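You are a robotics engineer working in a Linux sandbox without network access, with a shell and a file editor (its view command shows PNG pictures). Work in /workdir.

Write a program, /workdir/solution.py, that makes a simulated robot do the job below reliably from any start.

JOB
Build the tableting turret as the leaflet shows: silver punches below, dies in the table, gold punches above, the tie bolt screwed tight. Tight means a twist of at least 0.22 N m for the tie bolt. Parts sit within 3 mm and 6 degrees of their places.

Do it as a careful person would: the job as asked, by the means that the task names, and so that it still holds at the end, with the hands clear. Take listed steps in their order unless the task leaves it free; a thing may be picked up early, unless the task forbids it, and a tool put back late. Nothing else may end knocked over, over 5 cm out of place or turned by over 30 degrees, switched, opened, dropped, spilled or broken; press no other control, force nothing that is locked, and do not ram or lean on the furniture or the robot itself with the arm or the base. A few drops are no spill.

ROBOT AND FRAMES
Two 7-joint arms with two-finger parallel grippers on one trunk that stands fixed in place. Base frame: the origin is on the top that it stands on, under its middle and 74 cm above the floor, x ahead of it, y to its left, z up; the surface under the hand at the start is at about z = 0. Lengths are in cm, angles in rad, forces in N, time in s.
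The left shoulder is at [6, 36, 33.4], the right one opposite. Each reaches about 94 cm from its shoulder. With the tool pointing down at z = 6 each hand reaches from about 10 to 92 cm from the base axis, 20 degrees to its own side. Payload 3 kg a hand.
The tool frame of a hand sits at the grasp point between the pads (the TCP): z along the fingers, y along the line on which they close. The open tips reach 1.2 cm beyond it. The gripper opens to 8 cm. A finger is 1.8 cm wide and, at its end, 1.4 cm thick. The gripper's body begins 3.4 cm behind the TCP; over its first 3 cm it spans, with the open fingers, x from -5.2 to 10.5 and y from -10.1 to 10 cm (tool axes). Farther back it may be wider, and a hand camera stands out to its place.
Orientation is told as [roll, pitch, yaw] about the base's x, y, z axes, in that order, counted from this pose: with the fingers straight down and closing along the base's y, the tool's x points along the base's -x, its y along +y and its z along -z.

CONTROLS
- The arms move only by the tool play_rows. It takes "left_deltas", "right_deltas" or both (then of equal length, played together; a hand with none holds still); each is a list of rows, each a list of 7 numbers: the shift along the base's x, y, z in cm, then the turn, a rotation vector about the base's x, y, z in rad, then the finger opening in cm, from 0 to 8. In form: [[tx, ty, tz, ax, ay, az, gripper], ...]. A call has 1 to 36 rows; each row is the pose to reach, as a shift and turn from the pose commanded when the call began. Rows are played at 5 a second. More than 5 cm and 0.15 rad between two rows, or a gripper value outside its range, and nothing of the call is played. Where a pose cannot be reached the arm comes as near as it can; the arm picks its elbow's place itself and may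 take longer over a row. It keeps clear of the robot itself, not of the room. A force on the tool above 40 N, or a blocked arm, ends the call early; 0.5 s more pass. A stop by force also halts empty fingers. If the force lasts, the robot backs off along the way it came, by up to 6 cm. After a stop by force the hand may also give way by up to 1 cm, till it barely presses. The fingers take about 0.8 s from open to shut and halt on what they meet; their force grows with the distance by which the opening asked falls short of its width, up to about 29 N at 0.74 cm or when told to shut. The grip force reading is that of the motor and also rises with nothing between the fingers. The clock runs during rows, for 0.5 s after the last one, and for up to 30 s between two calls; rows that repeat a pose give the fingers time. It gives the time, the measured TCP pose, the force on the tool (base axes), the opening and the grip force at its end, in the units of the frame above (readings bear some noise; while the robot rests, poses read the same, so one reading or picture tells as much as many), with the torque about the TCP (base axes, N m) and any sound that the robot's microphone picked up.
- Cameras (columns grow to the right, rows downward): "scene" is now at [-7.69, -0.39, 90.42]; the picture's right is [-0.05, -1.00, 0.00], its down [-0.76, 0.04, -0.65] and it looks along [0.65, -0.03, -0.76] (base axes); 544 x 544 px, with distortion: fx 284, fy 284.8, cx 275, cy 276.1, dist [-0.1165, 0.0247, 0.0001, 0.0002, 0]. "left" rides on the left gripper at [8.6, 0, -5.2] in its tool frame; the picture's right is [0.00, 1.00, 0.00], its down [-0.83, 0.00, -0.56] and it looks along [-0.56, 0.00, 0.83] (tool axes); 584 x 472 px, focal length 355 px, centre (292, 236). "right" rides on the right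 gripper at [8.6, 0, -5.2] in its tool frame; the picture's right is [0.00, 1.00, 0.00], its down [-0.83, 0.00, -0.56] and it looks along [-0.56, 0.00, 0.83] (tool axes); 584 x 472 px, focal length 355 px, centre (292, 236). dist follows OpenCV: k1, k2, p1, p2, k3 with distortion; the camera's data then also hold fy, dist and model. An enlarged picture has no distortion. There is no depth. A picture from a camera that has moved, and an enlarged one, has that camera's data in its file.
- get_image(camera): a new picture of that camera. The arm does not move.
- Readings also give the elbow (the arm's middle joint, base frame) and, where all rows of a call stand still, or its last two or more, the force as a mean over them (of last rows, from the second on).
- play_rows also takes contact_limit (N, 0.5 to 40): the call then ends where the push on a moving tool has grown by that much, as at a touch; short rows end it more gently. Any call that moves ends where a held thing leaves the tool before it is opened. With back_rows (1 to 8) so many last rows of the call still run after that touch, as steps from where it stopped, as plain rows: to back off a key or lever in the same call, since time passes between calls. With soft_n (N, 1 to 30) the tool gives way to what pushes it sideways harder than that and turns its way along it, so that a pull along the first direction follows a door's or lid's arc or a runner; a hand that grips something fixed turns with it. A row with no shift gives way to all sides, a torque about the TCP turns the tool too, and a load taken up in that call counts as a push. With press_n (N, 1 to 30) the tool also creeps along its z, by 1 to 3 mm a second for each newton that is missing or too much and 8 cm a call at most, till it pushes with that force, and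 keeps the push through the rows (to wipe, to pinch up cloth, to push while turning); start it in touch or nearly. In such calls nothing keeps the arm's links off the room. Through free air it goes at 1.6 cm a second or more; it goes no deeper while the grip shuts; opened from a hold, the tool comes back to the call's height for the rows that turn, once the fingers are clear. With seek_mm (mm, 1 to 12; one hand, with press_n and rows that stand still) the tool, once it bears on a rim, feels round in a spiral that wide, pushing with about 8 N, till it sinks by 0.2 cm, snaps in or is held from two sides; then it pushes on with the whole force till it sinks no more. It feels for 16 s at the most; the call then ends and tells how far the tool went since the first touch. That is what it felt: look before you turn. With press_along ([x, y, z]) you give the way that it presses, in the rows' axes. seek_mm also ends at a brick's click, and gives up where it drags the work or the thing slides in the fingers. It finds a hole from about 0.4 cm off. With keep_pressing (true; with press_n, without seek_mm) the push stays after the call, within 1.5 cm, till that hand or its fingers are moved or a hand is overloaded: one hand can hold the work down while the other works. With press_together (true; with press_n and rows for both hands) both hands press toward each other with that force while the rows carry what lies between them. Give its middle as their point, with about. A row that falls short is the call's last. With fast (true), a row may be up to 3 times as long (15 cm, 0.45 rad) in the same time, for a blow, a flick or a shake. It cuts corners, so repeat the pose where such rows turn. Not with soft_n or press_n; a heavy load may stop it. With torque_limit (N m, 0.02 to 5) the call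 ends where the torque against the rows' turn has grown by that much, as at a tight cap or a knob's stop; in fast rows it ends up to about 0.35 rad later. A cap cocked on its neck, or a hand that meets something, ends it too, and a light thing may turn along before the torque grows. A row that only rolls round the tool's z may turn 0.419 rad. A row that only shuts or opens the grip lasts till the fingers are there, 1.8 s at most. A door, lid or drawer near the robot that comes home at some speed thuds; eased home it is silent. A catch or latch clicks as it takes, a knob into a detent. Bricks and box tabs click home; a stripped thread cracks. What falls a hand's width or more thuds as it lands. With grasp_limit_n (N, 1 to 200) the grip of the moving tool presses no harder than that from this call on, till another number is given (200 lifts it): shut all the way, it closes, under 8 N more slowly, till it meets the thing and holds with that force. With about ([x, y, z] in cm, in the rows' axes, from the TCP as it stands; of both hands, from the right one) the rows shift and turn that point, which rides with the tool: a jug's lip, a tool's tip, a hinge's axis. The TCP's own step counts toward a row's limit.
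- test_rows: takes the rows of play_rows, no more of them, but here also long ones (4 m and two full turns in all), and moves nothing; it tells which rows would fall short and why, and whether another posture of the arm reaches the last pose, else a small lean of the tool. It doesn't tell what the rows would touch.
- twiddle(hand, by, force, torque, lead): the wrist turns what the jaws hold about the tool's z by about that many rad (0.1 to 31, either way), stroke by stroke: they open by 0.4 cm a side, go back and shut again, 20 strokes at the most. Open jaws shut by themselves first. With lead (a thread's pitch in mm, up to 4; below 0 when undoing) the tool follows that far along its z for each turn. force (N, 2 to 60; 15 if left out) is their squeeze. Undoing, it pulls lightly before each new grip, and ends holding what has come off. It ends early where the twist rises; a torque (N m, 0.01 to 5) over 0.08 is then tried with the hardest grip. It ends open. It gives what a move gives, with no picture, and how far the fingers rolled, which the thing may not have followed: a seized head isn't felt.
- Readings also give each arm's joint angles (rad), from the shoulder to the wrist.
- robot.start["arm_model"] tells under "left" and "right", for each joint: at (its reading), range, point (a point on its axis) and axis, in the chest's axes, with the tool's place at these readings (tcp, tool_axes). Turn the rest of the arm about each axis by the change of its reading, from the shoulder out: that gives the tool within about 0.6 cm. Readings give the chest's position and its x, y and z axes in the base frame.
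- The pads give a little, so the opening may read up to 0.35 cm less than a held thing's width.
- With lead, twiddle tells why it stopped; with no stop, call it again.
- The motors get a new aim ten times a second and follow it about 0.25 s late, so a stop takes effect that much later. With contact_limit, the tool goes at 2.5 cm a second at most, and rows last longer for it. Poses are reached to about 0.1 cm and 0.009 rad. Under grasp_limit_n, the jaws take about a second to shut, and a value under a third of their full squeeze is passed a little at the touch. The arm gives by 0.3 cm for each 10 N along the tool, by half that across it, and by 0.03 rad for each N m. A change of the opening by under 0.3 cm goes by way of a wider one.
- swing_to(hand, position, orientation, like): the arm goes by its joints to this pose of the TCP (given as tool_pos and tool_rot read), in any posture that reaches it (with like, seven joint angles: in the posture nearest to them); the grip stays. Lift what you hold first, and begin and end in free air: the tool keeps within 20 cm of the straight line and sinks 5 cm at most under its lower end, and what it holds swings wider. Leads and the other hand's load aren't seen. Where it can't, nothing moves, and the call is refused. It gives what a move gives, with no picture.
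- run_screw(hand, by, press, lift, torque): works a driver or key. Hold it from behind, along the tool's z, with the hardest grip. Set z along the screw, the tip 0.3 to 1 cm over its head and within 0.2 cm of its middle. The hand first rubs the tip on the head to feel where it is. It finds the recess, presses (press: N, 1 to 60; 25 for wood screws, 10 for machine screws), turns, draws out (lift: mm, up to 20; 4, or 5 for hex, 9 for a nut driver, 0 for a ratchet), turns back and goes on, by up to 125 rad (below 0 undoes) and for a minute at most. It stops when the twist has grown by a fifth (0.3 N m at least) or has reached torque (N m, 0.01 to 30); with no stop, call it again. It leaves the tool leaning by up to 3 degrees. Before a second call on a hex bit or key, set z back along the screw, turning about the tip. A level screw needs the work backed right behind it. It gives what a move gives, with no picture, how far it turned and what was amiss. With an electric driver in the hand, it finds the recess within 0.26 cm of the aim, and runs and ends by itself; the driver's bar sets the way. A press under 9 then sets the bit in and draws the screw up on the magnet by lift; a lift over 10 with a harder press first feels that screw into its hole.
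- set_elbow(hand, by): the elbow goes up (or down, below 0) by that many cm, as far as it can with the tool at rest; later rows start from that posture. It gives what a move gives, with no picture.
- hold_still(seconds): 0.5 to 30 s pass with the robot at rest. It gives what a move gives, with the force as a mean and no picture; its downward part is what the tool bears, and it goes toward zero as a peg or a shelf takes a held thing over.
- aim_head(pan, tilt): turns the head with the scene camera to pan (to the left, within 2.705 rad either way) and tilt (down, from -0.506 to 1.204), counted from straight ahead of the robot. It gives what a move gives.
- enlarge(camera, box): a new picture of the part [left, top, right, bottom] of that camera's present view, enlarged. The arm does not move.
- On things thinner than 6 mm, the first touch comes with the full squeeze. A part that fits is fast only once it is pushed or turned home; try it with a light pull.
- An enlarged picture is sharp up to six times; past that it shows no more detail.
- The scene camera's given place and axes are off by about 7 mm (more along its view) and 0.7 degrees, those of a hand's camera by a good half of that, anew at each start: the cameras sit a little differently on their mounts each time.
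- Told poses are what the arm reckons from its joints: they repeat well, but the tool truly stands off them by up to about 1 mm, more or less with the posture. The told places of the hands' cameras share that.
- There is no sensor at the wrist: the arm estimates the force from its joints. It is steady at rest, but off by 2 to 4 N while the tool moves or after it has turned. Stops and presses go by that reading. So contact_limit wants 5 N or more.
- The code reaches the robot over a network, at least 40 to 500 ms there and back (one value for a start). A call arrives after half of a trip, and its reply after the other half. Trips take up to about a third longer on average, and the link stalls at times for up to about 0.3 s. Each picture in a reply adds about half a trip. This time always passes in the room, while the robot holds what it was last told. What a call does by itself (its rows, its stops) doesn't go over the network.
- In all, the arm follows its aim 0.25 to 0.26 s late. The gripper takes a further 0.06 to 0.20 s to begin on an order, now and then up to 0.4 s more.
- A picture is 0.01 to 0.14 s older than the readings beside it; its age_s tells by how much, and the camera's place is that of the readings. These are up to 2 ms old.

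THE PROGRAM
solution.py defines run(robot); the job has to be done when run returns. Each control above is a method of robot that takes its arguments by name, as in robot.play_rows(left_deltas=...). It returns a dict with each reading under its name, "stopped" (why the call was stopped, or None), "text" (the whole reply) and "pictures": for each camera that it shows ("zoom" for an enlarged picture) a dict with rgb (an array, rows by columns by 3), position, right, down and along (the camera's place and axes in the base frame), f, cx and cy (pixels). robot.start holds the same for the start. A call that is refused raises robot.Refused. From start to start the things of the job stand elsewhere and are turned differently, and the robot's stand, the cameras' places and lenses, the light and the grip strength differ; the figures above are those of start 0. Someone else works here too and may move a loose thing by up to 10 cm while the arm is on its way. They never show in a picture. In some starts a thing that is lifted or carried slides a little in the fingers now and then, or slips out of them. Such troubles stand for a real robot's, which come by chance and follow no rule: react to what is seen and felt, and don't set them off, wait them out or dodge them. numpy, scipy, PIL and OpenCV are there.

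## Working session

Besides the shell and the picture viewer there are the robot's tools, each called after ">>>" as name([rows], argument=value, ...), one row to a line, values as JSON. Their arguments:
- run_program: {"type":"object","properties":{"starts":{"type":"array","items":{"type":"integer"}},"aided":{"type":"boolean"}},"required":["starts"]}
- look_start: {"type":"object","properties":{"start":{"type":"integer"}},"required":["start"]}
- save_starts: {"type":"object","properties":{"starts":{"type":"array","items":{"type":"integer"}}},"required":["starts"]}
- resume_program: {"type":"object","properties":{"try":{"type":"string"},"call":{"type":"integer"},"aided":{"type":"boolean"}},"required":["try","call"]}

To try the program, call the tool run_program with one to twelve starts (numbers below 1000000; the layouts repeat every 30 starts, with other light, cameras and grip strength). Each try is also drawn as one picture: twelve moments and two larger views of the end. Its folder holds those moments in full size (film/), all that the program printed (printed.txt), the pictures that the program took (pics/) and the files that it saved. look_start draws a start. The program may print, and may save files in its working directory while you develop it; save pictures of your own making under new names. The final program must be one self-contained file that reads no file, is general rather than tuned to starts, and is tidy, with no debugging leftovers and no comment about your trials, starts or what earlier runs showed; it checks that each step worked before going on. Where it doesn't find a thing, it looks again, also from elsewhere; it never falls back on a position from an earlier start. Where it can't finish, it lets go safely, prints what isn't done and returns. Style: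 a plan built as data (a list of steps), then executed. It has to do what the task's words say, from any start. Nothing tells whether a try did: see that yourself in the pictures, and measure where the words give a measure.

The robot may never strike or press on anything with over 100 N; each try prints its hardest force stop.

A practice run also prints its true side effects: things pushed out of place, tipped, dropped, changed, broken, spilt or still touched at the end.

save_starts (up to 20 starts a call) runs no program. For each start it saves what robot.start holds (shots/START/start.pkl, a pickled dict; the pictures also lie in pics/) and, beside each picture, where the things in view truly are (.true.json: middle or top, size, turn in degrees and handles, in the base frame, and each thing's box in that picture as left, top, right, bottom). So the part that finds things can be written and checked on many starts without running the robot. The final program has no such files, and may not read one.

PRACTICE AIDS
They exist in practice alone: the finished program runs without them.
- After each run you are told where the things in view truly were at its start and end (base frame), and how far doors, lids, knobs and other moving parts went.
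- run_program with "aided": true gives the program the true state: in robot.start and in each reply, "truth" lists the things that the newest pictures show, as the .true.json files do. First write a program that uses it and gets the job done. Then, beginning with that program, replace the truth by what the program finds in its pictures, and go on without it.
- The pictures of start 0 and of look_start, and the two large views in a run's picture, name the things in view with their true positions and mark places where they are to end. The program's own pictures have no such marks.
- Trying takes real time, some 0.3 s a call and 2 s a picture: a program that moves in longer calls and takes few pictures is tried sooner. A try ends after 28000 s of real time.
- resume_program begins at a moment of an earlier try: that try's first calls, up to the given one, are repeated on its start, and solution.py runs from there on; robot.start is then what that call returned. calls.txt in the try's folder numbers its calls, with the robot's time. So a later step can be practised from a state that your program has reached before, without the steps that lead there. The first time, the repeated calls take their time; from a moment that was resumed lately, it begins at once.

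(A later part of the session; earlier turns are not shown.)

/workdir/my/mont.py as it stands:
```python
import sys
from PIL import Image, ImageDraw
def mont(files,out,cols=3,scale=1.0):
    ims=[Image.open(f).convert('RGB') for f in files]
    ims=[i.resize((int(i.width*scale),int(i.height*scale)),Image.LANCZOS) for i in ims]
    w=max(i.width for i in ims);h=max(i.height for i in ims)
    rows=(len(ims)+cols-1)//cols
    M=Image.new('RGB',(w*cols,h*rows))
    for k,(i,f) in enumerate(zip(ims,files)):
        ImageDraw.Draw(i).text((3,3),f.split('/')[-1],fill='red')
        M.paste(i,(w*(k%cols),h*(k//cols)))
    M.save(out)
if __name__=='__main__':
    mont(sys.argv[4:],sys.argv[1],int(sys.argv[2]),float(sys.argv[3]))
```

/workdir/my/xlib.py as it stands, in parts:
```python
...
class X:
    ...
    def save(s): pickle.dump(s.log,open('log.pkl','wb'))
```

>>> run_program(starts=[1], aided=true)

```text
start 1: the program ran to its end; ended at 61 s after 35 calls; force stops 0; side effects: tt guide is still touched; picture: runs/006_start1/film.png
truly, at the start (base frame, cm): turret base middle [25.5, 3.0, 6.6], turned -90.0 degrees; die table middle [16.1, 18.7, 3.9], turned -91.0 degrees; punch guide middle [24.9, -18.3, 2.2], turned -100.0 degrees; lower punch middle [41.5, 34.3, 7.5], turned -87.0 degrees; ring die middle [40.2, 2.8, 1.1], turned 176.0 degrees; upper punch middle [45.9, -5.3, 7.5], turned -102.0 degrees; lower punch middle [41.8, 28.8, 7.5], turned -87.0 degrees; ring die middle [25.1, 34.6, 1.5], turned 137.0 degrees; upper punch middle [44.7, -10.7, 7.5], turned -102.0 degrees; lower punch middle [42.1, 23.3, 7.5], turned -87.0 degrees; ring die middle [28.4, 14.2, 1.1], turned 115.0 degrees; upper punch middle [43.5, -16.1,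 7.5], turned -102.0 degrees; lower punch middle [42.5, 17.9, 7.5], turned -87.0 degrees; ring die middle [35.8, 42.3, 1.1], turned 82.0 degrees; upper punch middle [42.3, -21.4, 7.5], turned -102.0 degrees; tie bolt middle [31.5, -40.8, 1.2], turned 117.0 degrees
truly, at the end (base frame, cm): turret base middle [25.4, 3.1, 6.6], turned -90.0 degrees; die table middle [16.1, 18.7, 3.9], turned -91.0 degrees; punch guide middle [30.0, 3.8, 31.3], turned -27.0 degrees; lower punch middle [41.5, 34.3, 7.5], turned -87.0 degrees; ring die middle [40.2, 2.8, 1.1], turned 176.0 degrees; upper punch middle [45.9, -5.3, 7.5], turned -102.0 degrees; lower punch middle [41.8, 28.8, 7.5], turned -87.0 degrees; ring die middle [25.1, 34.6, 1.5], turned 137.0 degrees; upper punch middle [44.7, -10.7, 7.5], turned -102.0 degrees; lower punch middle [42.1, 23.3, 7.5], turned -87.0 degrees; ring die middle [28.4, 14.2, 1.1], turned 115.0 degrees; upper punch middle [43.5, -16.1, 7.5], turned -102.0 degrees; lower punch middle [42.5, 17.9, 7.5], turned -87.0 degrees; ring die middle [35.8, 42.3, 1.1], turned 82.0 degrees; upper punch middle [42.3, -21.4, 7.5], turned -102.0 degrees; grey punch block middle [43.5, -16.1, 2.7], turned -102.0 degrees
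.5  3.  25. ] err [ 0.04  0.01 -0.01] [-0.001  0.001 -0.003] F [-0.5, -0.5, 0.0] [0.01, -0.25, 0.14] w 5.99 0.0 None []
21.0 left to [25.5  3.  25. ] err [-0.01  0.01  0.02] [-0.002  0.002 -0.   ] F [-1.7, -0.3, -0.2] [-0.25, -0.26, 0.12] w 5.99 0.0 None []
25.3 left to [25.5  3.  15. ] err [-0.04 -0.02  0.1 ] [-0.002 -0.     0.004] F [0.8, 0.1, -0.2] [0.0, 0.07, 0.14] w 5.99 0.1 None []
26.9 left to [25.5  3.  10.8] err [ 0.05  0.05 -0.04] [-0.002  0.    -0.002] F [1.0, 0.1, -0.4] [0.08, 0.13, 0.14] w 5.99 0.0 None []
28.5 left grip 0 3.0 26.0 [25.56, 3.0, 10.76] [2.7, -3.0, -0.4] None []
31.6 left to [25.5  3.  12.8] err [0.02 0.   0.04] [-0.002  0.     0.   ] F [0.5, -0.2, -23.6] [0.03, 0.13, 0.12] w 3.0 26.4 None []
[{'name': 'turret base', 'centre': [25.5, 3.0, 8.6], 'size': [15.0, 15.0, 13.1], 'yaw': -90.0, 'tilt': 0, 'foot_top_z': [2.0, 15.2]}]
35.1 left to [25.5  3.  10.8] err [0.   0.02 0.05] [ 0.002  0.007 -0.   ] F [0.9, -0.2, -22.0] [0.04, -0.04, 0.03] w 3.0 25.7 None []
37.9 left grip 6 5.99 0.1 [25.4, 3.19, 11.05] [0.2, -0.6, 0.1] None []
39.4 left to [25.5  3.  20. ] err [ 0.03 -0.15 -0.28] [-0.001  0.     0.   ] F [1.1, 0.1, 0.2] [-0.05, 0.08, -0.08] w 5.99 0.0 None []
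42.4 right to [ 40 -35  38] err [ 0.02 -0.04  0.02] [ 0.     0.    -0.002] F [0.7, 1.1, 1.1] [-0.18, 0.19, -0.08] w 7.99 0.0 None []
44.9 left to [ 24.9 -18.3  20. ] err [ 0.02 -0.05 -0.08] [0.003 0.002 0.   ] F [0.5, -0.2, 0.1] [-0.03, 0.28, 0.04] w 5.99 0.0 None []
46.3 left to [ 24.9 -18.3   8. ] err [-0.05 -0.03  0.07] [0.002 0.001 0.003] F [-0.6, -0.4, 0.4] [-0.15, -0.08, 0.17] w 5.99 0.0 None []
47.8 left to [ 24.9 -18.3   3.6] err [0.02 0.04 0.  ] [-0.005 -0.005 -0.006] F [0.5, -0.4, -0.8] [-0.1, -0.11, 0.19] w 5.99 0.0 None []
49.9 left grip 0 3.0 26.0 [24.93, -18.25, 3.6] [0.7, -0.4, -0.8] None []
52.2 left to [ 24.9 -18.3  25. ] err [-0.03  0.05 -2.49] [ 0.006 -0.002  0.005] F [-1.0, -0.3, -5.4] [-0.07, -0.15, 0.02] w 3.0 25.6 None ['left hand out of reach, approached as far as the arm can: row 6 (row 6: the arm would meet the other arm; short by 2.4 cm and 0.0 rad)']
56.7 left to [30  5 32] err [-0.04 -0.02  0.08] [-0.002 -0.005 -0.004] F [0.0, 1.8, -6.2] [-0.18, -0.28, 0.14] w 3.0 25.9 None []
59.8 right to [ 30 -20  28] err [ 3.23 -4.81  3.24] [-0.297  0.294 -0.435] F [1.5, -3.7, 1.7] [-0.2, 0.13, -0.1] w 7.99 0.0 None ["right hand out of reach, approached as far as the arm can: row 12 (row 12: the arm would meet the robot's body; short by 1.5 cm and 0.14 rad)"]
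```

```bash
cd /workdir/runs/006_start1; head -12 printed.txt; python3 /workdir/my/mont.py /workdir/my/m.png 3 1 $(ls pics/*.png | grep -v 000_ | grep -v _left)
```

```text
2.5 right to [ 40 -35  38] err [-0.03  0.02  0.  ] [ 0.004 -0.003  0.   ] F [0.9, 0.5, -0.5] [0.05, 0.26, -0.01] w 7.99 0.0 None []
4.8 left to [30 20 30] err [-0.02  0.06  0.02] [ 0.003 -0.004  0.002] F [2.0, 0.0, 0.6] [0.1, 0.27, -0.03] w 7.99 0.0 None []
6.4 left grip 3.0 3.0 0.2 [29.99, 20.07, 30.02] [1.8, 0.6, 0.4] None []
8.3 left grip 0.0 0.0 20.9 [29.99, 20.07, 30.02] [1.7, 0.6, 0.0] None []
10.4 left grip 6 5.99 0.0 [29.99, 20.07, 30.01] [1.7, 0.7, 0.0] None []
13.8 right to [ 30 -20  28] err [ 3.24 -4.75  3.16] [-0.295  0.293 -0.433] F [2.7, -2.1, 1.3] [-0.21, 0.16, 0.05] w 7.99 0.0 None ["right hand out of reach, approached as far as the arm can: row 12 (row 12: the arm would meet the robot's body; short by 1.4 cm and 0.122 rad)"]
15.6 left to [25.5  3.  25. ] err [-0.06 -0.09 -0.01] [0.005 0.    0.   ] F [0.5, 0.0, 0.6] [0.17, 0.2, 0.15] w 5.99 0.0 None []
18.5 left to [25.5  3.  25. ] err [ 0.04  0.01 -0.01] [-0.001  0.001 -0.003] F [-0.5, -0.5, 0.0] [0.01, -0.25, 0.14] w 5.99 0.0 None []
21.0 left to [25.5  3.  25. ] err [-0.01  0.01  0.02] [-0.002  0.002 -0.   ] F [-1.7, -0.3, -0.2] [-0.25, -0.26, 0.12] w 5.99 0.0 None []
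25.3 left to [25.5  3.  15. ] err [-0.04 -0.02  0.1 ] [-0.002 -0.     0.004] F [0.8, 0.1, -0.2] [0.0, 0.07, 0.14] w 5.99 0.1 None []
26.9 left to [25.5  3.  10.8] err [ 0.05  0.05 -0.04] [-0.002  0.    -0.002] F [1.0, 0.1, -0.4] [0.08, 0.13, 0.14] w 5.99 0.0 None []
28.5 left grip 0 3.0 26.0 [25.56, 3.0, 10.76] [2.7, -3.0, -0.4] None []
```

View /workdir/my/m.png

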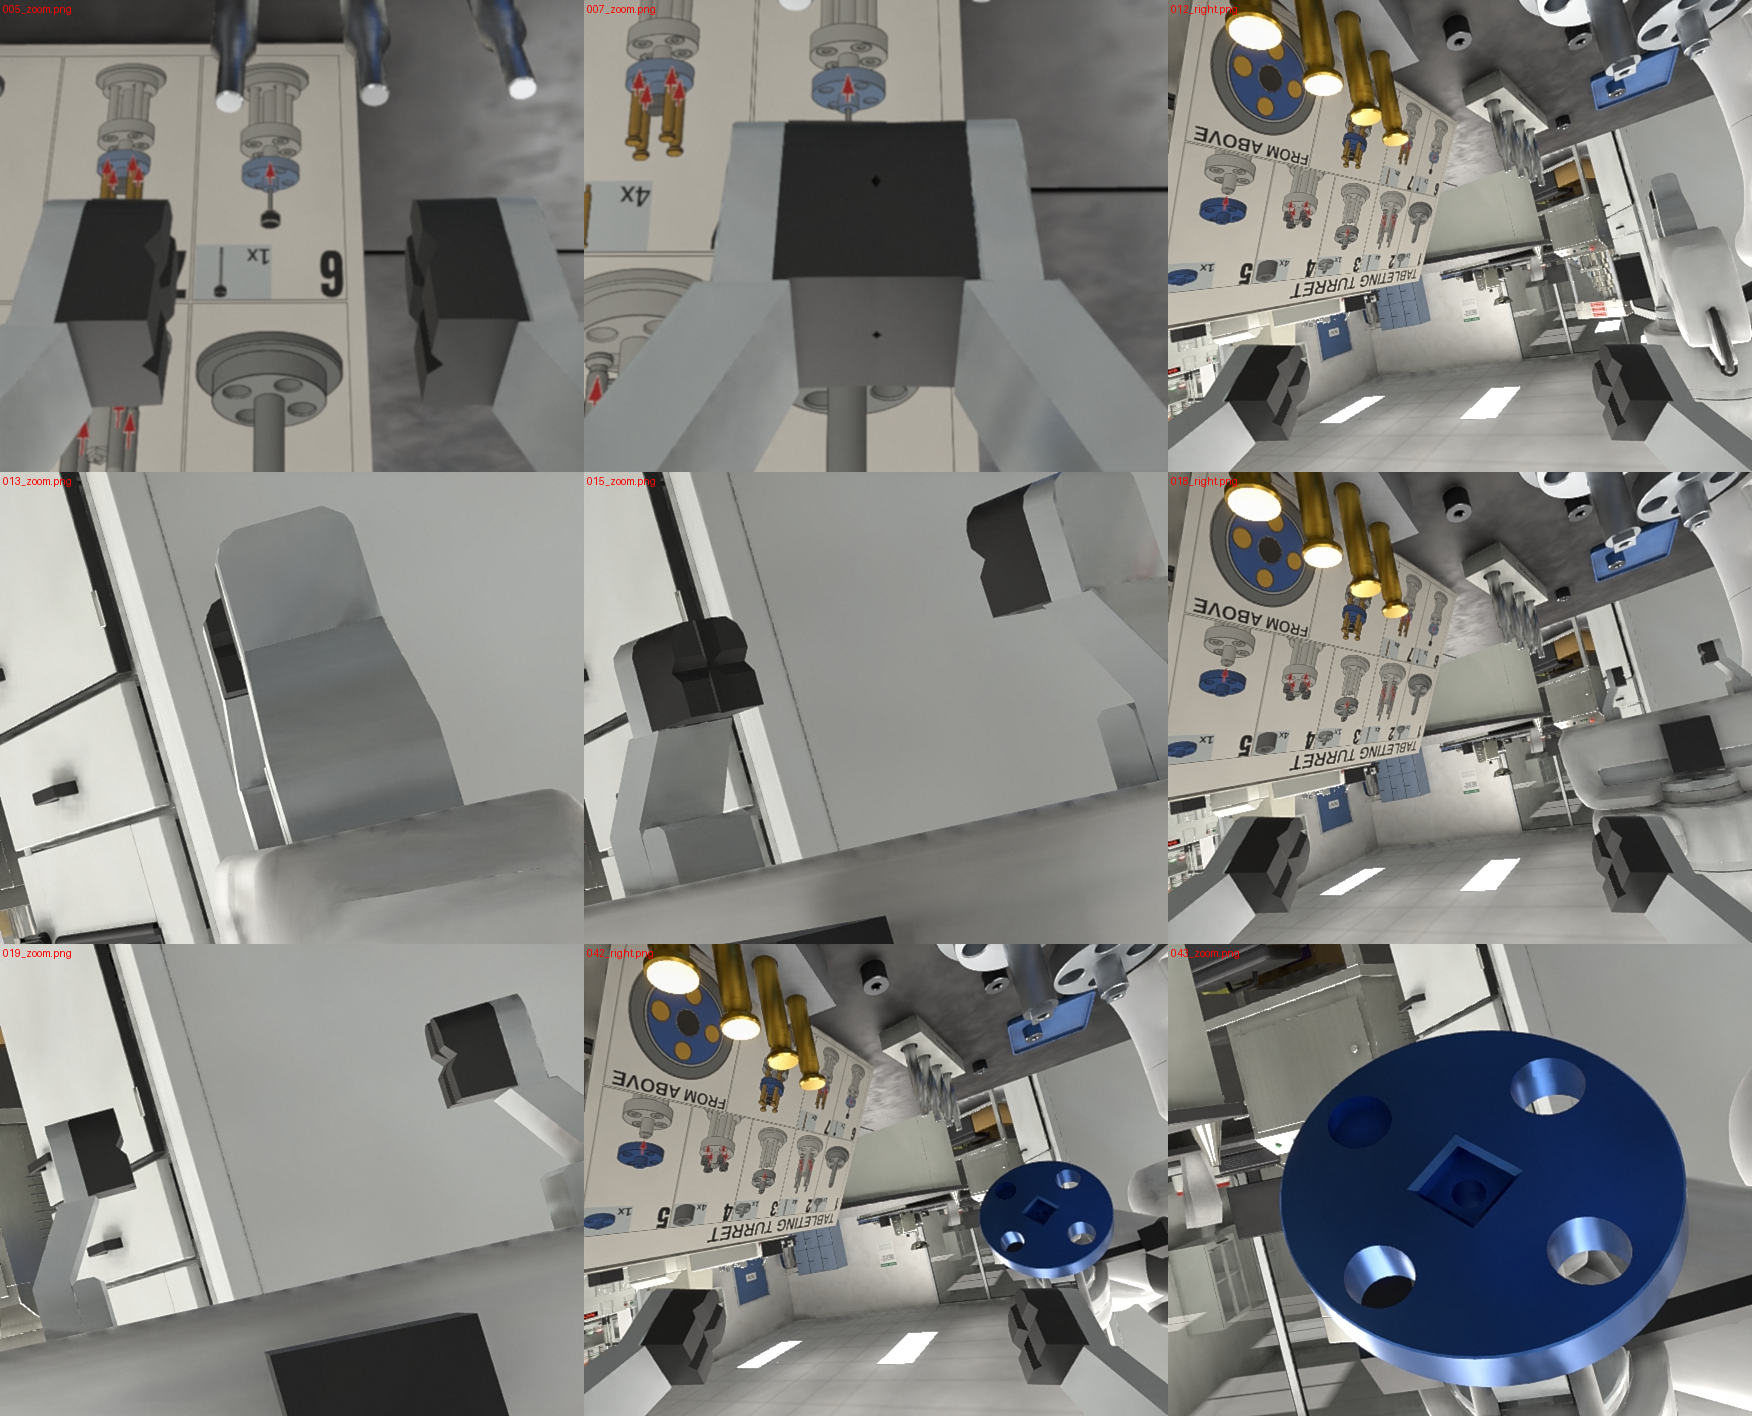

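```bash
cd /workdir; cat > my/geo.py <<'E'
import numpy as np, pickle, cv2, sys
from scipy.spatial.transform import Rotation as Rot
from scipy.optimize import least_squares
from scipy import ndimage as ndi
L=[e for e in pickle.load(open('runs/005_start1/log.pkl','rb')) if e['pic']['f']>400]
def proj(e,P,c):
    p=e['pic'];A=np.array([p['right'],p['down'],p['along']])
    Q=((P-p['position'])@A.T-c[:3])@Rot.from_rotvec(c[3:6]).as_matrix()
    return Q[:,:2]/Q[:,2:]*p['f']*(1+c[6])+[p['cx'],p['cy']], Q[:,2]
par=dict(bx=25.5,by=3.0,byaw=0.,bR=5.85,bz=3.0,bc=3.85,br=1.42,bfR=7.5,bfz=1.0,bcol=1.6,bcolz=12.5,bh=0.6,bhz=13.15,
 tx=16.1,ty=18.7,tyaw=-0.017,tR=5.75,tz=3.0,tc=3.85,tr=1.63,th=0.6,thz=7.7,tcol=1.55,tcolz=7.1,
 gx=24.9,gy=-18.3,gyaw=-0.175,gR=5.35,gz=2.0,gc=3.85,gr=1.1,gh=0.6,ghz=4.4,gcol=1.55)
for h in 'lr':
    for i in range(7): par[h+str(i)]=0.
names=list(par)
t=np.linspace(0,2*np.pi,60,endpoint=False)
def circ(x,y,z,r): return np.c_[x+r*np.cos(t),y+r*np.sin(t),z+0*t]
def feats(p,tag):
    k={'base':'b','basetop':'b','table':'t','guide':'g'}.get(tag)
    if not k: return []
    x,y,a=p[k+'x'],p[k+'y'],p[k+'yaw']
    F=[circ(x,y,p[k+'hz'],p[k+'h']),circ(x,y,p.get(k+'colz',p[k+'hz']),p[k+'col'])]
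    if tag!='basetop':
        F+=[circ(x+p[k+'c']*np.cos(a+i*np.pi/2),y+p[k+'c']*np.sin(a+i*np.pi/2),p[k+'z'],p[k+'r']) for i in range(4)]
        F+=[circ(x,y,p[k+'z'],p[k+'R'])]
        if k=='b':F+=[circ(x,y,p['bfz'],p['bfR'])]
    return F
def cal(p,e): return np.array([p[e['cam'][0]+str(i)] for i in range(7)])
def measure(p,w):
    M=[]
    for e in L:
        g=ndi.gaussian_filter(e['pic']['rgb'].astype(float).max(2),0.8)
        for j,F in enumerate(feats(p,e['tag'])):
            uv,z=proj(e,F,cal(p,e)); T=np.roll(uv,-1,0)-np.roll(uv,1,0); N=np.c_[T[:,1],-T[:,0]]; N/=np.linalg.norm(N,axis=1)[:,None]
            N*=np.sign(((uv-uv.mean(0))*N).sum(1))[:,None]
            s=np.arange(-w,w+1e-9,w/30)*e['pic']['f']/z.mean()
            S=uv[:,None]+s[None,:,None]*N[:,None]
            v=ndi.map_coordinates(g,[S[...,1]-.5,S[...,0]-.5],order=1,cval=np.nan)
            d=np.gradient(v,s,axis=1)*(1 if j in(0,2,3,4,5) else -1)
            ok=np.isfinite(d).all(1); d=np.nan_to_num(d); i=d.argmax(1); ok&=(d.max(1)>5)&(i>0)&(i<len(s)-1)
            M.append((e,j,ok,S[np.arange(60),i],N))
    return M
def res(x,M):
    p=dict(zip(names,x)); r=[];last=None
    for e,j,ok,S,N in M:
        if e is not last: FF=feats(p,e['tag']); last=e
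        uv,z=proj(e,FF[j],cal(p,e)); r.append((((uv-S)*N).sum(1)*z/e['pic']['f'])[ok])
    r.append([(p['bhz']-13.14)*.5,(p['thz']-7.7)*.5,(p['ghz']-4.4)*.5,p['l6']*30,p['r6']*30]+[p[h+str(i)]*(0.03 if i<3 else 2) for h in 'lr' for i in range(6)])
    return np.concatenate(r)
x=np.array([par[n] for n in names])
for w in [0.6,0.5,0.3,0.2,0.1,0.06]:
    M=measure(dict(zip(names,x)),w)
    o=least_squares(res,x,args=(M,),loss='cauchy',f_scale=w/4,max_nfev=12,x_scale='jac');x=o.x
    print(w,np.median(np.abs(o.fun)))
p=dict(zip(names,x));print({k:round(float(v),4) for k,v in p.items()})
pickle.dump(p,open('my/geo.pkl','wb'))
ims=[]
for e in L:
    if not feats(p,e['tag']): continue
    im=e['pic']['rgb'].copy()
    for F in feats(p,e['tag']):
        for u,v in proj(e,F,cal(p,e))[0]: cv2.circle(im,(int(u),int(v)),1,(255,0,0),-1)
    ims.append(im)
sel=[ims[i] for i in (6,7,9,-6,-4,-1)]
cv2.imwrite('my/m.png',np.vstack([np.hstack(sel[:3]),np.hstack(sel[3:])])[...,::-1])
E
time python3 my/geo.py
```

```text
0.6 0.03823410213569913
0.5 0.03286163594201299
0.3 0.025709473948481058
0.2 0.019024143382620675
0.1 0.012174783285068824
0.06 0.010347441535848894
{'bx': 25.4679, 'by': 2.8306, 'byaw': 0.0013, 'bR': 5.7681, 'bz': 3.6355, 'bc': 3.8236, 'br': 1.4395, 'bfR': 7.3596, 'bfz': 1.2248, 'bcol': 1.5177, 'bcolz': 12.4776, 'bh': 0.5571, 'bhz': 13.1886, 'tx': 16.014, 'ty': 18.6512, 'tyaw': -0.0172, 'tR': 5.7918, 'tz': 3.0145, 'tc': 3.8253, 'tr': 1.6216, 'th': 0.4749, 'thz': 7.6158, 'tcol': 1.4466, 'tcolz': 7.0177, 'gx': 24.7841, 'gy': -18.3847, 'gyaw': -0.1682, 'gR': 5.3773, 'gz': 2.2323, 'gc': 3.8233, 'gr': 1.1178, 'gh': 0.4699, 'ghz': 4.3174, 'gcol': 1.4599, 'l0': -0.082, 'l1': 0.0767, 'l2': 0.2172, 'l3': -0.006, 'l4': 0.0031, 'l5': 0.0021, 'l6': -0.001, 'r0': 0.248, 'r1': 0.1416,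 'r2': 0.676, 'r3': -0.0013, 'r4': 0.0, 'r5': 0.0, 'r6': -0.0166}
real	0m22.010s
user	0m26.961s
sys	0m0.274s
```

View /workdir/my/m.png

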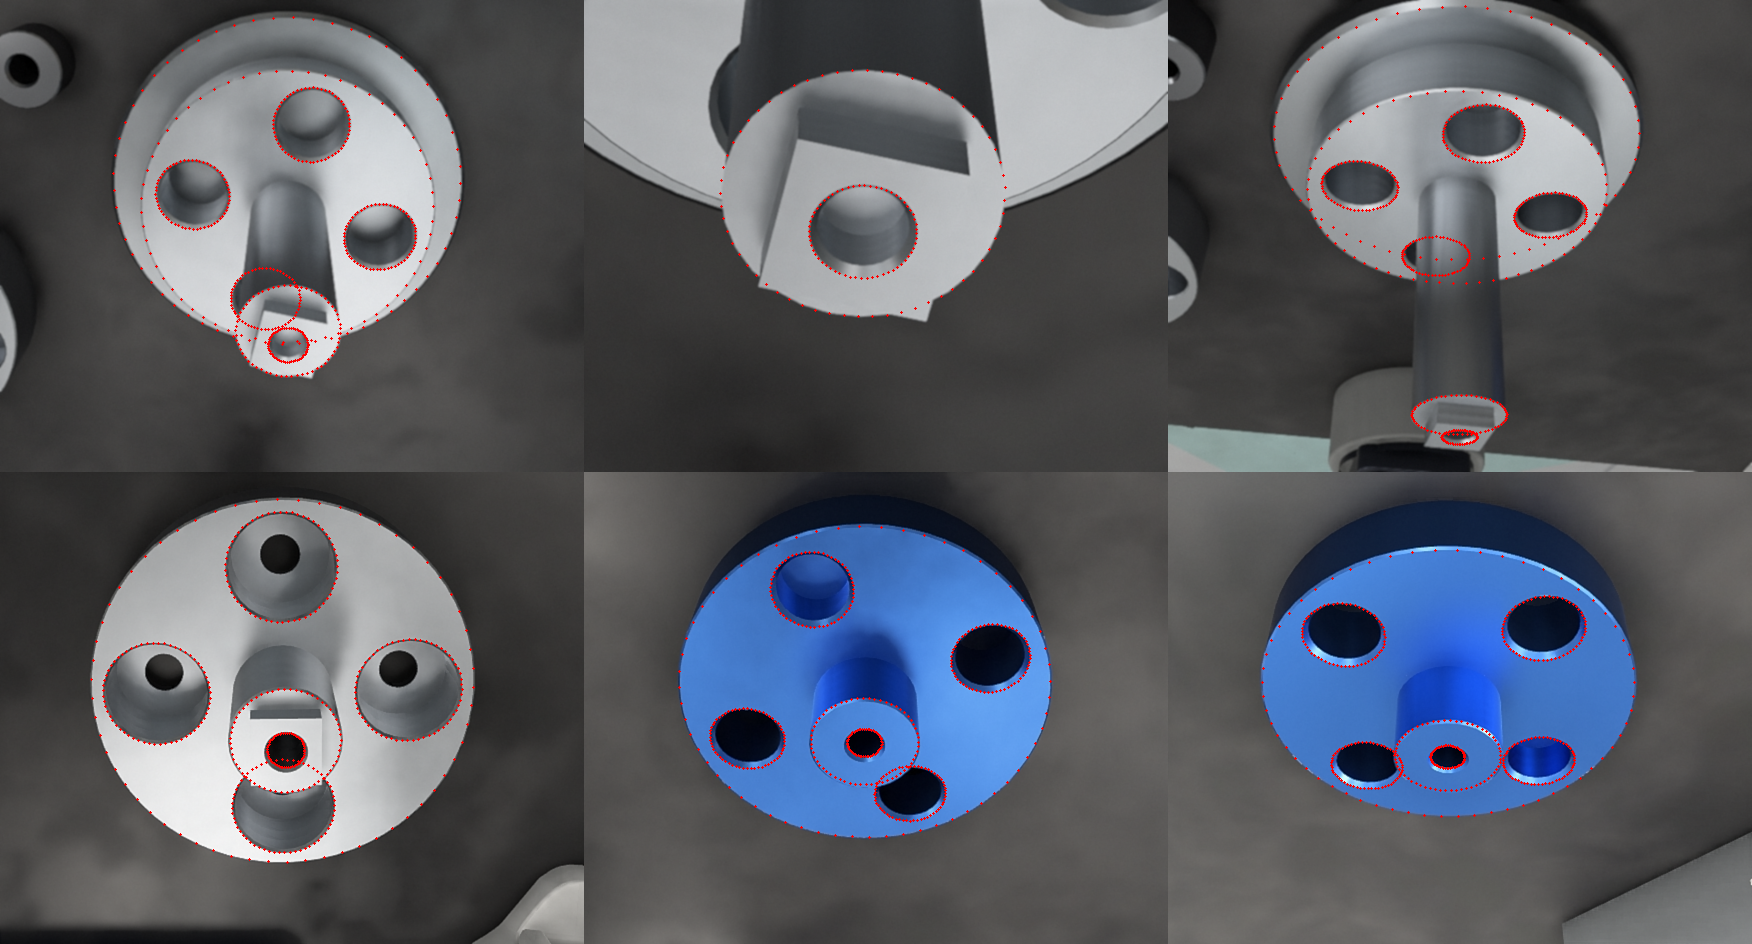

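```bash
cd /workdir; cat > my/k.py <<'E'
import numpy as np,pickle
from scipy.spatial.transform import Rotation as Rot
S=pickle.load(open('shots/1/start.pkl','rb'))
last=None
for f in ['runs/005_start1/log.pkl','runs/006_start1/log.pkl']:
  for e in pickle.load(open(f,'rb')):
    h=e['cam'];q=e['st'][h+'_joint angles']
    if q==last: continue
    last=q;m=S['arm_model'][h];R=np.eye(3);t=np.zeros(3)
    for i in range(7):
        a=np.array(m['axis'][i]);r=Rot.from_rotvec(a/np.linalg.norm(a)*(q[i]-m['at'][i])).as_matrix();p=np.array(m['point'][i])
        t=t+R@(p-r@p);R=R@r
    print(h,q,np.round(R@m['tcp']+t+S['chest position']-e['st'][h+'_tool_pos'],2),e['st'][h+'_elbow'], np.round(Rot.from_matrix(R@np.array(m['tool_axes']).T@np.diag([-1,1,-1])).as_euler('xyz')-e['st'][h+'_tool_rot'],3))
E
python3 my/k.py; python3 - <<'E'
import json,glob,pickle
seen={}
for f in glob.glob('/workdir/shots/*/pics/*.true.json'):
    for t in json.load(open(f))['things']:
        if t['name'] not in('turret base','die table','punch guide','ring die','lower punch','upper punch','tie bolt'): print(f,t)
for f in ['runs/005_start1/log.pkl','runs/006_start1/log.pkl']:
  for e in pickle.load(open('/workdir/'+f,'rb')):
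    for t in e['truth']:
        if t['name'] not in seen: seen[t['name']]=1; print(t)
for s in range(30):
    d=pickle.load(open(f'/workdir/shots/{s}/start.pkl','rb'));print(s,[(d['pictures'][c]['f'],d['pictures'][c]['cx'],d['pictures'][c]['rgb'].shape[:2]) for c in d['pictures']],d['arm_model']['left']['point'][0],d['chest position'])
E
```

```text
left [0.271, -0.11, 0.518, 2.384, 0.445, 1.307, 0.557] [-0.01  0.04 -0.02] [8.4, 31.1, 65.59] [ 0.001  0.001 -0.001]
left [0.461, 0.019, 0.695, 2.236, -0.183, 1.421, -0.269] [-0.04  0.   -0.02] [9.91, 28.2, 64.91] [-0.002  0.001 -0.003]
left [0.653, -0.389, 0.354, 2.712, -0.084, 0.731, -1.855] [ 0.01 -0.04  0.05] [0.39, 36.7, 65.63] [ 0.001  0.    -0.002]
left [0.616, -0.021, 0.044, 2.429, 0.298, 0.941, -2.438] [-0.02 -0.01  0.03] [12.01, 31.3, 65.19] [-0.001  0.001 -0.002]
left [0.536, -0.672, 0.436, 2.915, 0.349, 0.881, -0.836] [0.05 0.01 0.  ] [-7.72, 40.1, 62.8] [-0.    -0.001  0.002]
left [-0.209, -0.059, 0.356, 2.311, 0.089, 1.381, 0.101] [-0.03 -0.03 -0.02] [12.32, 34.41, 65.4] [-0.     0.003 -0.001]
left [-0.12, -0.616, 0.374, 2.848, 0.271, 0.895, 0.017] [-0.01  0.01  0.01] [-5.49, 31.59, 63.59] [ 0.     0.    -0.001]
right [0.883, 0.284, 0.529, 1.997, -0.192, 1.192, -0.026] [ 0.01 -0.05  0.02] [12.79, -21.19, 61.7] [ 0.     0.    -0.001]
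right [0.719, 0.197, 0.627, 2.194, -0.286, 0.838, -1.072] [-0.05 -0.02  0.01] [12.41, -23.99, 63.1] [ 0.002 -0.     0.002]
right [-0.002, -0.721, 0.731, 3.032, 0.658, 0.808, -2.496] [0.   0.03 0.02] [-10.2, -30.52, 61.2] [-0.001 -0.     0.   ]
right [-0.194, -0.977, 1.307, 2.77, 0.588, 1.267, -1.169] [-0.04  0.02 -0.02] [-17.0, -23.4, 52.89] [-0. -0. -0.]
right [-0.38, -1.162, 1.136, 2.889, 1.011, 1.571, -0.134] [-0.04  0.01 -0.01] [-16.79, -18.8, 49.21] [ 0.     0.    -0.001]
right [0.016, -1.447, 1.421, 2.875, 1.199, 1.435, 1.302] [-0.04 -0.   -0.01] [-25.3, -28.31, 38.47] [ 0.    -0.    -0.001]
right [-1.454, -0.798, 1.414, 2.679, 0.649, 1.318, -0.717] [-0.05  0.01  0.  ] [11.63, -13.51, 56.43] [0.    0.001 0.   ]
right [-0.773, -1.141, 1.148, 2.688, 1.012, 1.356, -0.351] [0.03 0.02 0.05] [-8.29, -11.5, 49.6] [ 0.001  0.    -0.001]
left [0.251, -0.88, 0.332, 2.869, 0.279, 1.14, 0.347] [-0.02 -0.   -0.  ] [-13.4, 38.2, 59.57] [ 0.001 -0.    -0.001]
right [-0.829, -1.281, 0.641, 3.033, 1.389, 1.782, -1.754] [0.01 0.   0.01] [-9.6, -11.7, 48.8] [-0.001  0.001  0.   ]
right [-0.827, -1.281, 0.641, 3.033, 1.391, 1.782, -1.754] [0.01 0.06 0.03] [-9.61, -11.78, 48.79] [-0.001 -0.001  0.002]
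left [0.625, 0.705, 0.578, 2.061, -0.714, 0.572, 0.707] [-0.05 -0.05  0.02] [24.31, 17.3, 53.01] [-0.    -0.001  0.   ]
right [-0.808, -1.271, 0.625, 3.033, 1.379, 1.759, -1.747] [0.   0.01 0.05] [-9.98, -12.31, 49.1] [-0.002 -0.001  0.002]
/workdir/shots/24/pics/000_scene.true.json {'name': 'turret leaflet', 'centre': [60.9, 3.0, 13.3], 'size': [42.0, 19.3, 26.5], 'yaw': -90.0, 'tilt': 0, 'foot_top_z': [0.0, 26.5], 'box': [250, 163, 361, 248]}
/workdir/shots/24/pics/000_right.true.json {'name': 'turret leaflet', 'centre': [60.9, 3.0, 13.3], 'size': [42.0, 19.3, 26.5], 'yaw': -90.0, 'tilt': 0, 'foot_top_z': [0.0, 26.5], 'box': [146, 0, 584, 390]}
/workdir/shots/24/pics/000_left.true.json {'name': 'turret leaflet', 'centre': [60.9, 3.0, 13.3], 'size': [42.0, 19.3, 26.5], 'yaw': -90.0, 'tilt': 0, 'foot_top_z': [0.0, 26.5], 'box': [0, 130, 191, 469]}
{'name': 'turret base', 'centre': [25.5, 3.0, 6.6], 'size': [15.0, 15.0, 13.1], 'yaw': -90.0, 'tilt': 0, 'foot_top_z': [0.0, 13.1]}
{'name': 'die table', 'centre': [16.1, 18.7, 3.9], 'size': [11.6, 11.6, 7.7], 'yaw': -91.0, 'tilt': 0, 'foot_top_z': [0.0, 7.7]}
{'name': 'punch guide', 'centre': [24.9, -18.3, 2.2], 'size': [10.8, 10.8, 4.4], 'yaw': -100.0, 'tilt': 0, 'foot_top_z': [0.0, 4.4]}
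{'name': 'lower punch', 'centre': [41.5, 34.3, 7.5], 'size': [2.5, 2.5, 13.3], 'yaw': -87.0, 'tilt': 0, 'foot_top_z': [0.8, 14.1]}
{'name': 'ring die', 'centre': [40.2, 2.8, 1.1], 'size': [3.0, 3.0, 2.2], 'yaw': 176.0, 'tilt': 0, 'foot_top_z': [0.0, 2.2]}
{'name': 'upper punch', 'centre': [45.9, -5.3, 7.5], 'size': [2.5, 2.5, 13.3], 'yaw': -102.0, 'tilt': 0, 'foot_top_z': [0.8, 14.1]}
{'name': 'tie bolt', 'centre': [31.5, -40.8, 1.2], 'size': [3.6, 3.6, 13.7], 'yaw': 117.0, 'tilt': 83, 'foot_top_z': [-2.2, 4.5]}
0 [(284.0, 275.0, (544, 544)), (355.3, 292.0, (472, 584)), (355.3, 292.0, (472, 584))] [6.0, 36.0, 0.0] [0.01, 0.0, 33.41]
1 [(287.9, 275.0, (544, 544)), (355.3, 292.0, (472, 584)), (355.3, 292.0, (472, 584))] [6.0, 36.0, 0.0] [0.0, 0.0, 33.4]
2 [(320.7, 275.0, (544, 544)), (355.3, 292.0, (472, 584)), (355.3, 292.0, (472, 584))] [6.0, 36.0, 0.0] [-0.01, 0.01, 33.39]
3 [(266.6, 275.0, (544, 544)), (355.3, 292.0, (472, 584)), (355.3, 292.0, (472, 584))] [6.0, 36.0, 0.0] [-0.0, -0.01, 33.41]
4 [(238.0, 275.0, (544, 544)), (355.3, 292.0, (472, 584)), (355.3, 292.0, (472, 584))] [6.0, 36.0, 0.0] [0.01, 0.01, 33.4]
5 [(250.9, 275.0, (544, 544)), (355.3, 292.0, (472, 584)), (355.3, 292.0, (472, 584))] [6.0, 36.0, 0.0] [-0.01, -0.0, 33.39]
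6 [(283.9, 275.0, (544, 544)), (355.3, 292.0, (472, 584)), (355.3, 292.0, (472, 584))] [6.0, 36.0, 0.0] [-0.01, -0.0, 33.39]
7 [(316.1, 275.0, (544, 544)), (355.3, 292.0, (472, 584)), (355.3, 292.0, (472, 584))] [6.0, 36.0, 0.0] [0.0, -0.0, 33.4]
8 [(275.5, 275.0, (544, 544)), (355.3, 292.0, (472, 584)), (355.3, 292.0, (472, 584))] [6.0, 36.0, 0.0] [0.0, -0.0, 33.4]
9 [(330.6, 275.0, (544, 544)), (355.3, 292.0, (472, 584)), (355.3, 292.0, (472, 584))] [6.0, 36.0, 0.0] [-0.01, 0.01, 33.41]
10 [(264.6, 275.0, (544, 544)), (355.3, 292.0, (472, 584)), (355.3, 292.0, (472, 584))] [6.0, 36.0, 0.0] [0.0, 0.01, 33.41]
11 [(301.8, 275.0, (544, 544)), (355.3, 292.0, (472, 584)), (355.3, 292.0, (472, 584))] [6.0, 36.0, 0.0] [-0.0, -0.02, 33.4]
12 [(270.7, 275.0, (544, 544)), (355.3, 292.0, (472, 584)), (355.3, 292.0, (472, 584))] [6.0, 36.0, 0.0] [-0.01, -0.01, 33.4]
13 [(270.0, 275.0, (544, 544)), (355.3, 292.0, (472, 584)), (355.3, 292.0, (472, 584))] [6.0, 36.0, 0.0] [-0.0, -0.01, 33.42]
14 [(265.3, 275.0, (544, 544)), (355.3, 292.0, (472, 584)), (355.3, 292.0, (472, 584))] [6.0, 36.0, 0.0] [-0.02, 0.0, 33.39]
15 [(285.5, 275.0, (544, 544)), (355.3, 292.0, (472, 584)), (355.3, 292.0, (472, 584))] [6.0, 36.0, 0.0] [-0.01, -0.01, 33.4]
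16 [(272.1, 275.0, (544, 544)), (355.3, 292.0, (472, 584)), (355.3, 292.0, (472, 584))] [6.0, 36.0, 0.0] [-0.01, -0.01, 33.41]
17 [(238.4, 275.0, (544, 544)), (355.3, 292.0, (472, 584)), (355.3, 292.0, (472, 584))] [6.0, 36.0, 0.0] [-0.01, -0.0, 33.39]
18 [(271.2, 275.0, (544, 544)), (355.3, 292.0, (472, 584)), (355.3, 292.0, (472, 584))] [6.0, 36.0, 0.0] [0.01, -0.0, 33.4]
19 [(278.7, 275.0, (544, 544)), (355.3, 292.0, (472, 584)), (355.3, 292.0, (472, 584))] [6.0, 36.0, 0.0] [-0.0, -0.01, 33.41]
20 [(253.8, 275.0, (544, 544)), (355.3, 292.0, (472, 584)), (355.3, 292.0, (472, 584))] [6.0, 36.0, 0.0] [-0.01, 0.0, 33.4]
21 [(327.4, 275.0, (544, 544)), (355.3, 292.0, (472, 584)), (355.3, 292.0, (472, 584))] [6.0, 36.0, 0.0] [0.0, 0.0, 33.39]
22 [(244.6, 275.0, (544, 544)), (355.3, 292.0, (472, 584)), (355.3, 292.0, (472, 584))] [6.0, 36.0, 0.0] [0.01, 0.02, 33.4]
23 [(249.9, 275.0, (544, 544)), (355.3, 292.0, (472, 584)), (355.3, 292.0, (472, 584))] [6.0, 36.0, 0.0] [0.01, -0.0, 33.41]
24 [(238.3, 275.0, (544, 544)), (355.3, 292.0, (472, 584)), (355.3, 292.0, (472, 584))] [6.0, 36.0, 0.0] [0.02, -0.02, 33.41]
25 [(252.3, 275.0, (544, 544)), (355.3, 292.0, (472, 584)), (355.3, 292.0, (472, 584))] [6.0, 36.0, 0.0] [-0.01, -0.01, 33.4]
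26 [(272.2, 275.0, (544, 544)), (355.3, 292.0, (472, 584)), (355.3, 292.0, (472, 584))] [6.0, 36.0, 0.0] [0.02, 0.0, 33.43]
27 [(290.3, 275.0, (544, 544)), (355.3, 292.0, (472, 584)), (355.3, 292.0, (472, 584))] [6.0, 36.0, 0.0] [-0.01, 0.0, 33.4]
28 [(312.9, 275.0, (544, 544)), (355.3, 292.0, (472, 584)), (355.3, 292.0, (472, 584))] [6.0, 36.0, 0.0] [-0.0, -0.01, 33.41]
29 [(320.7, 275.0, (544, 544)), (355.3, 292.0, (472, 584)), (355.3, 292.0, (472, 584))] [6.0, 36.0, 0.0] [-0.0, 0.01, 33.42]
```

```bash
cd /workdir; python3 - <<'E'
import pickle
from PIL import Image, ImageDraw
im=Image.new('RGB',(544*3,400*2))
for i,s in enumerate([10,13,14,17,19,26]):
    d=pickle.load(open(f'shots/{s}/start.pkl','rb'))
    a=Image.fromarray(d['pictures']['scene']['rgb'][40:440]); ImageDraw.Draw(a).text((5,5),str(s),fill='red')
    im.paste(a,(544*(i%3),400*(i//3)))
im.save('my/m.png')
E
```

```text
(no output)
```

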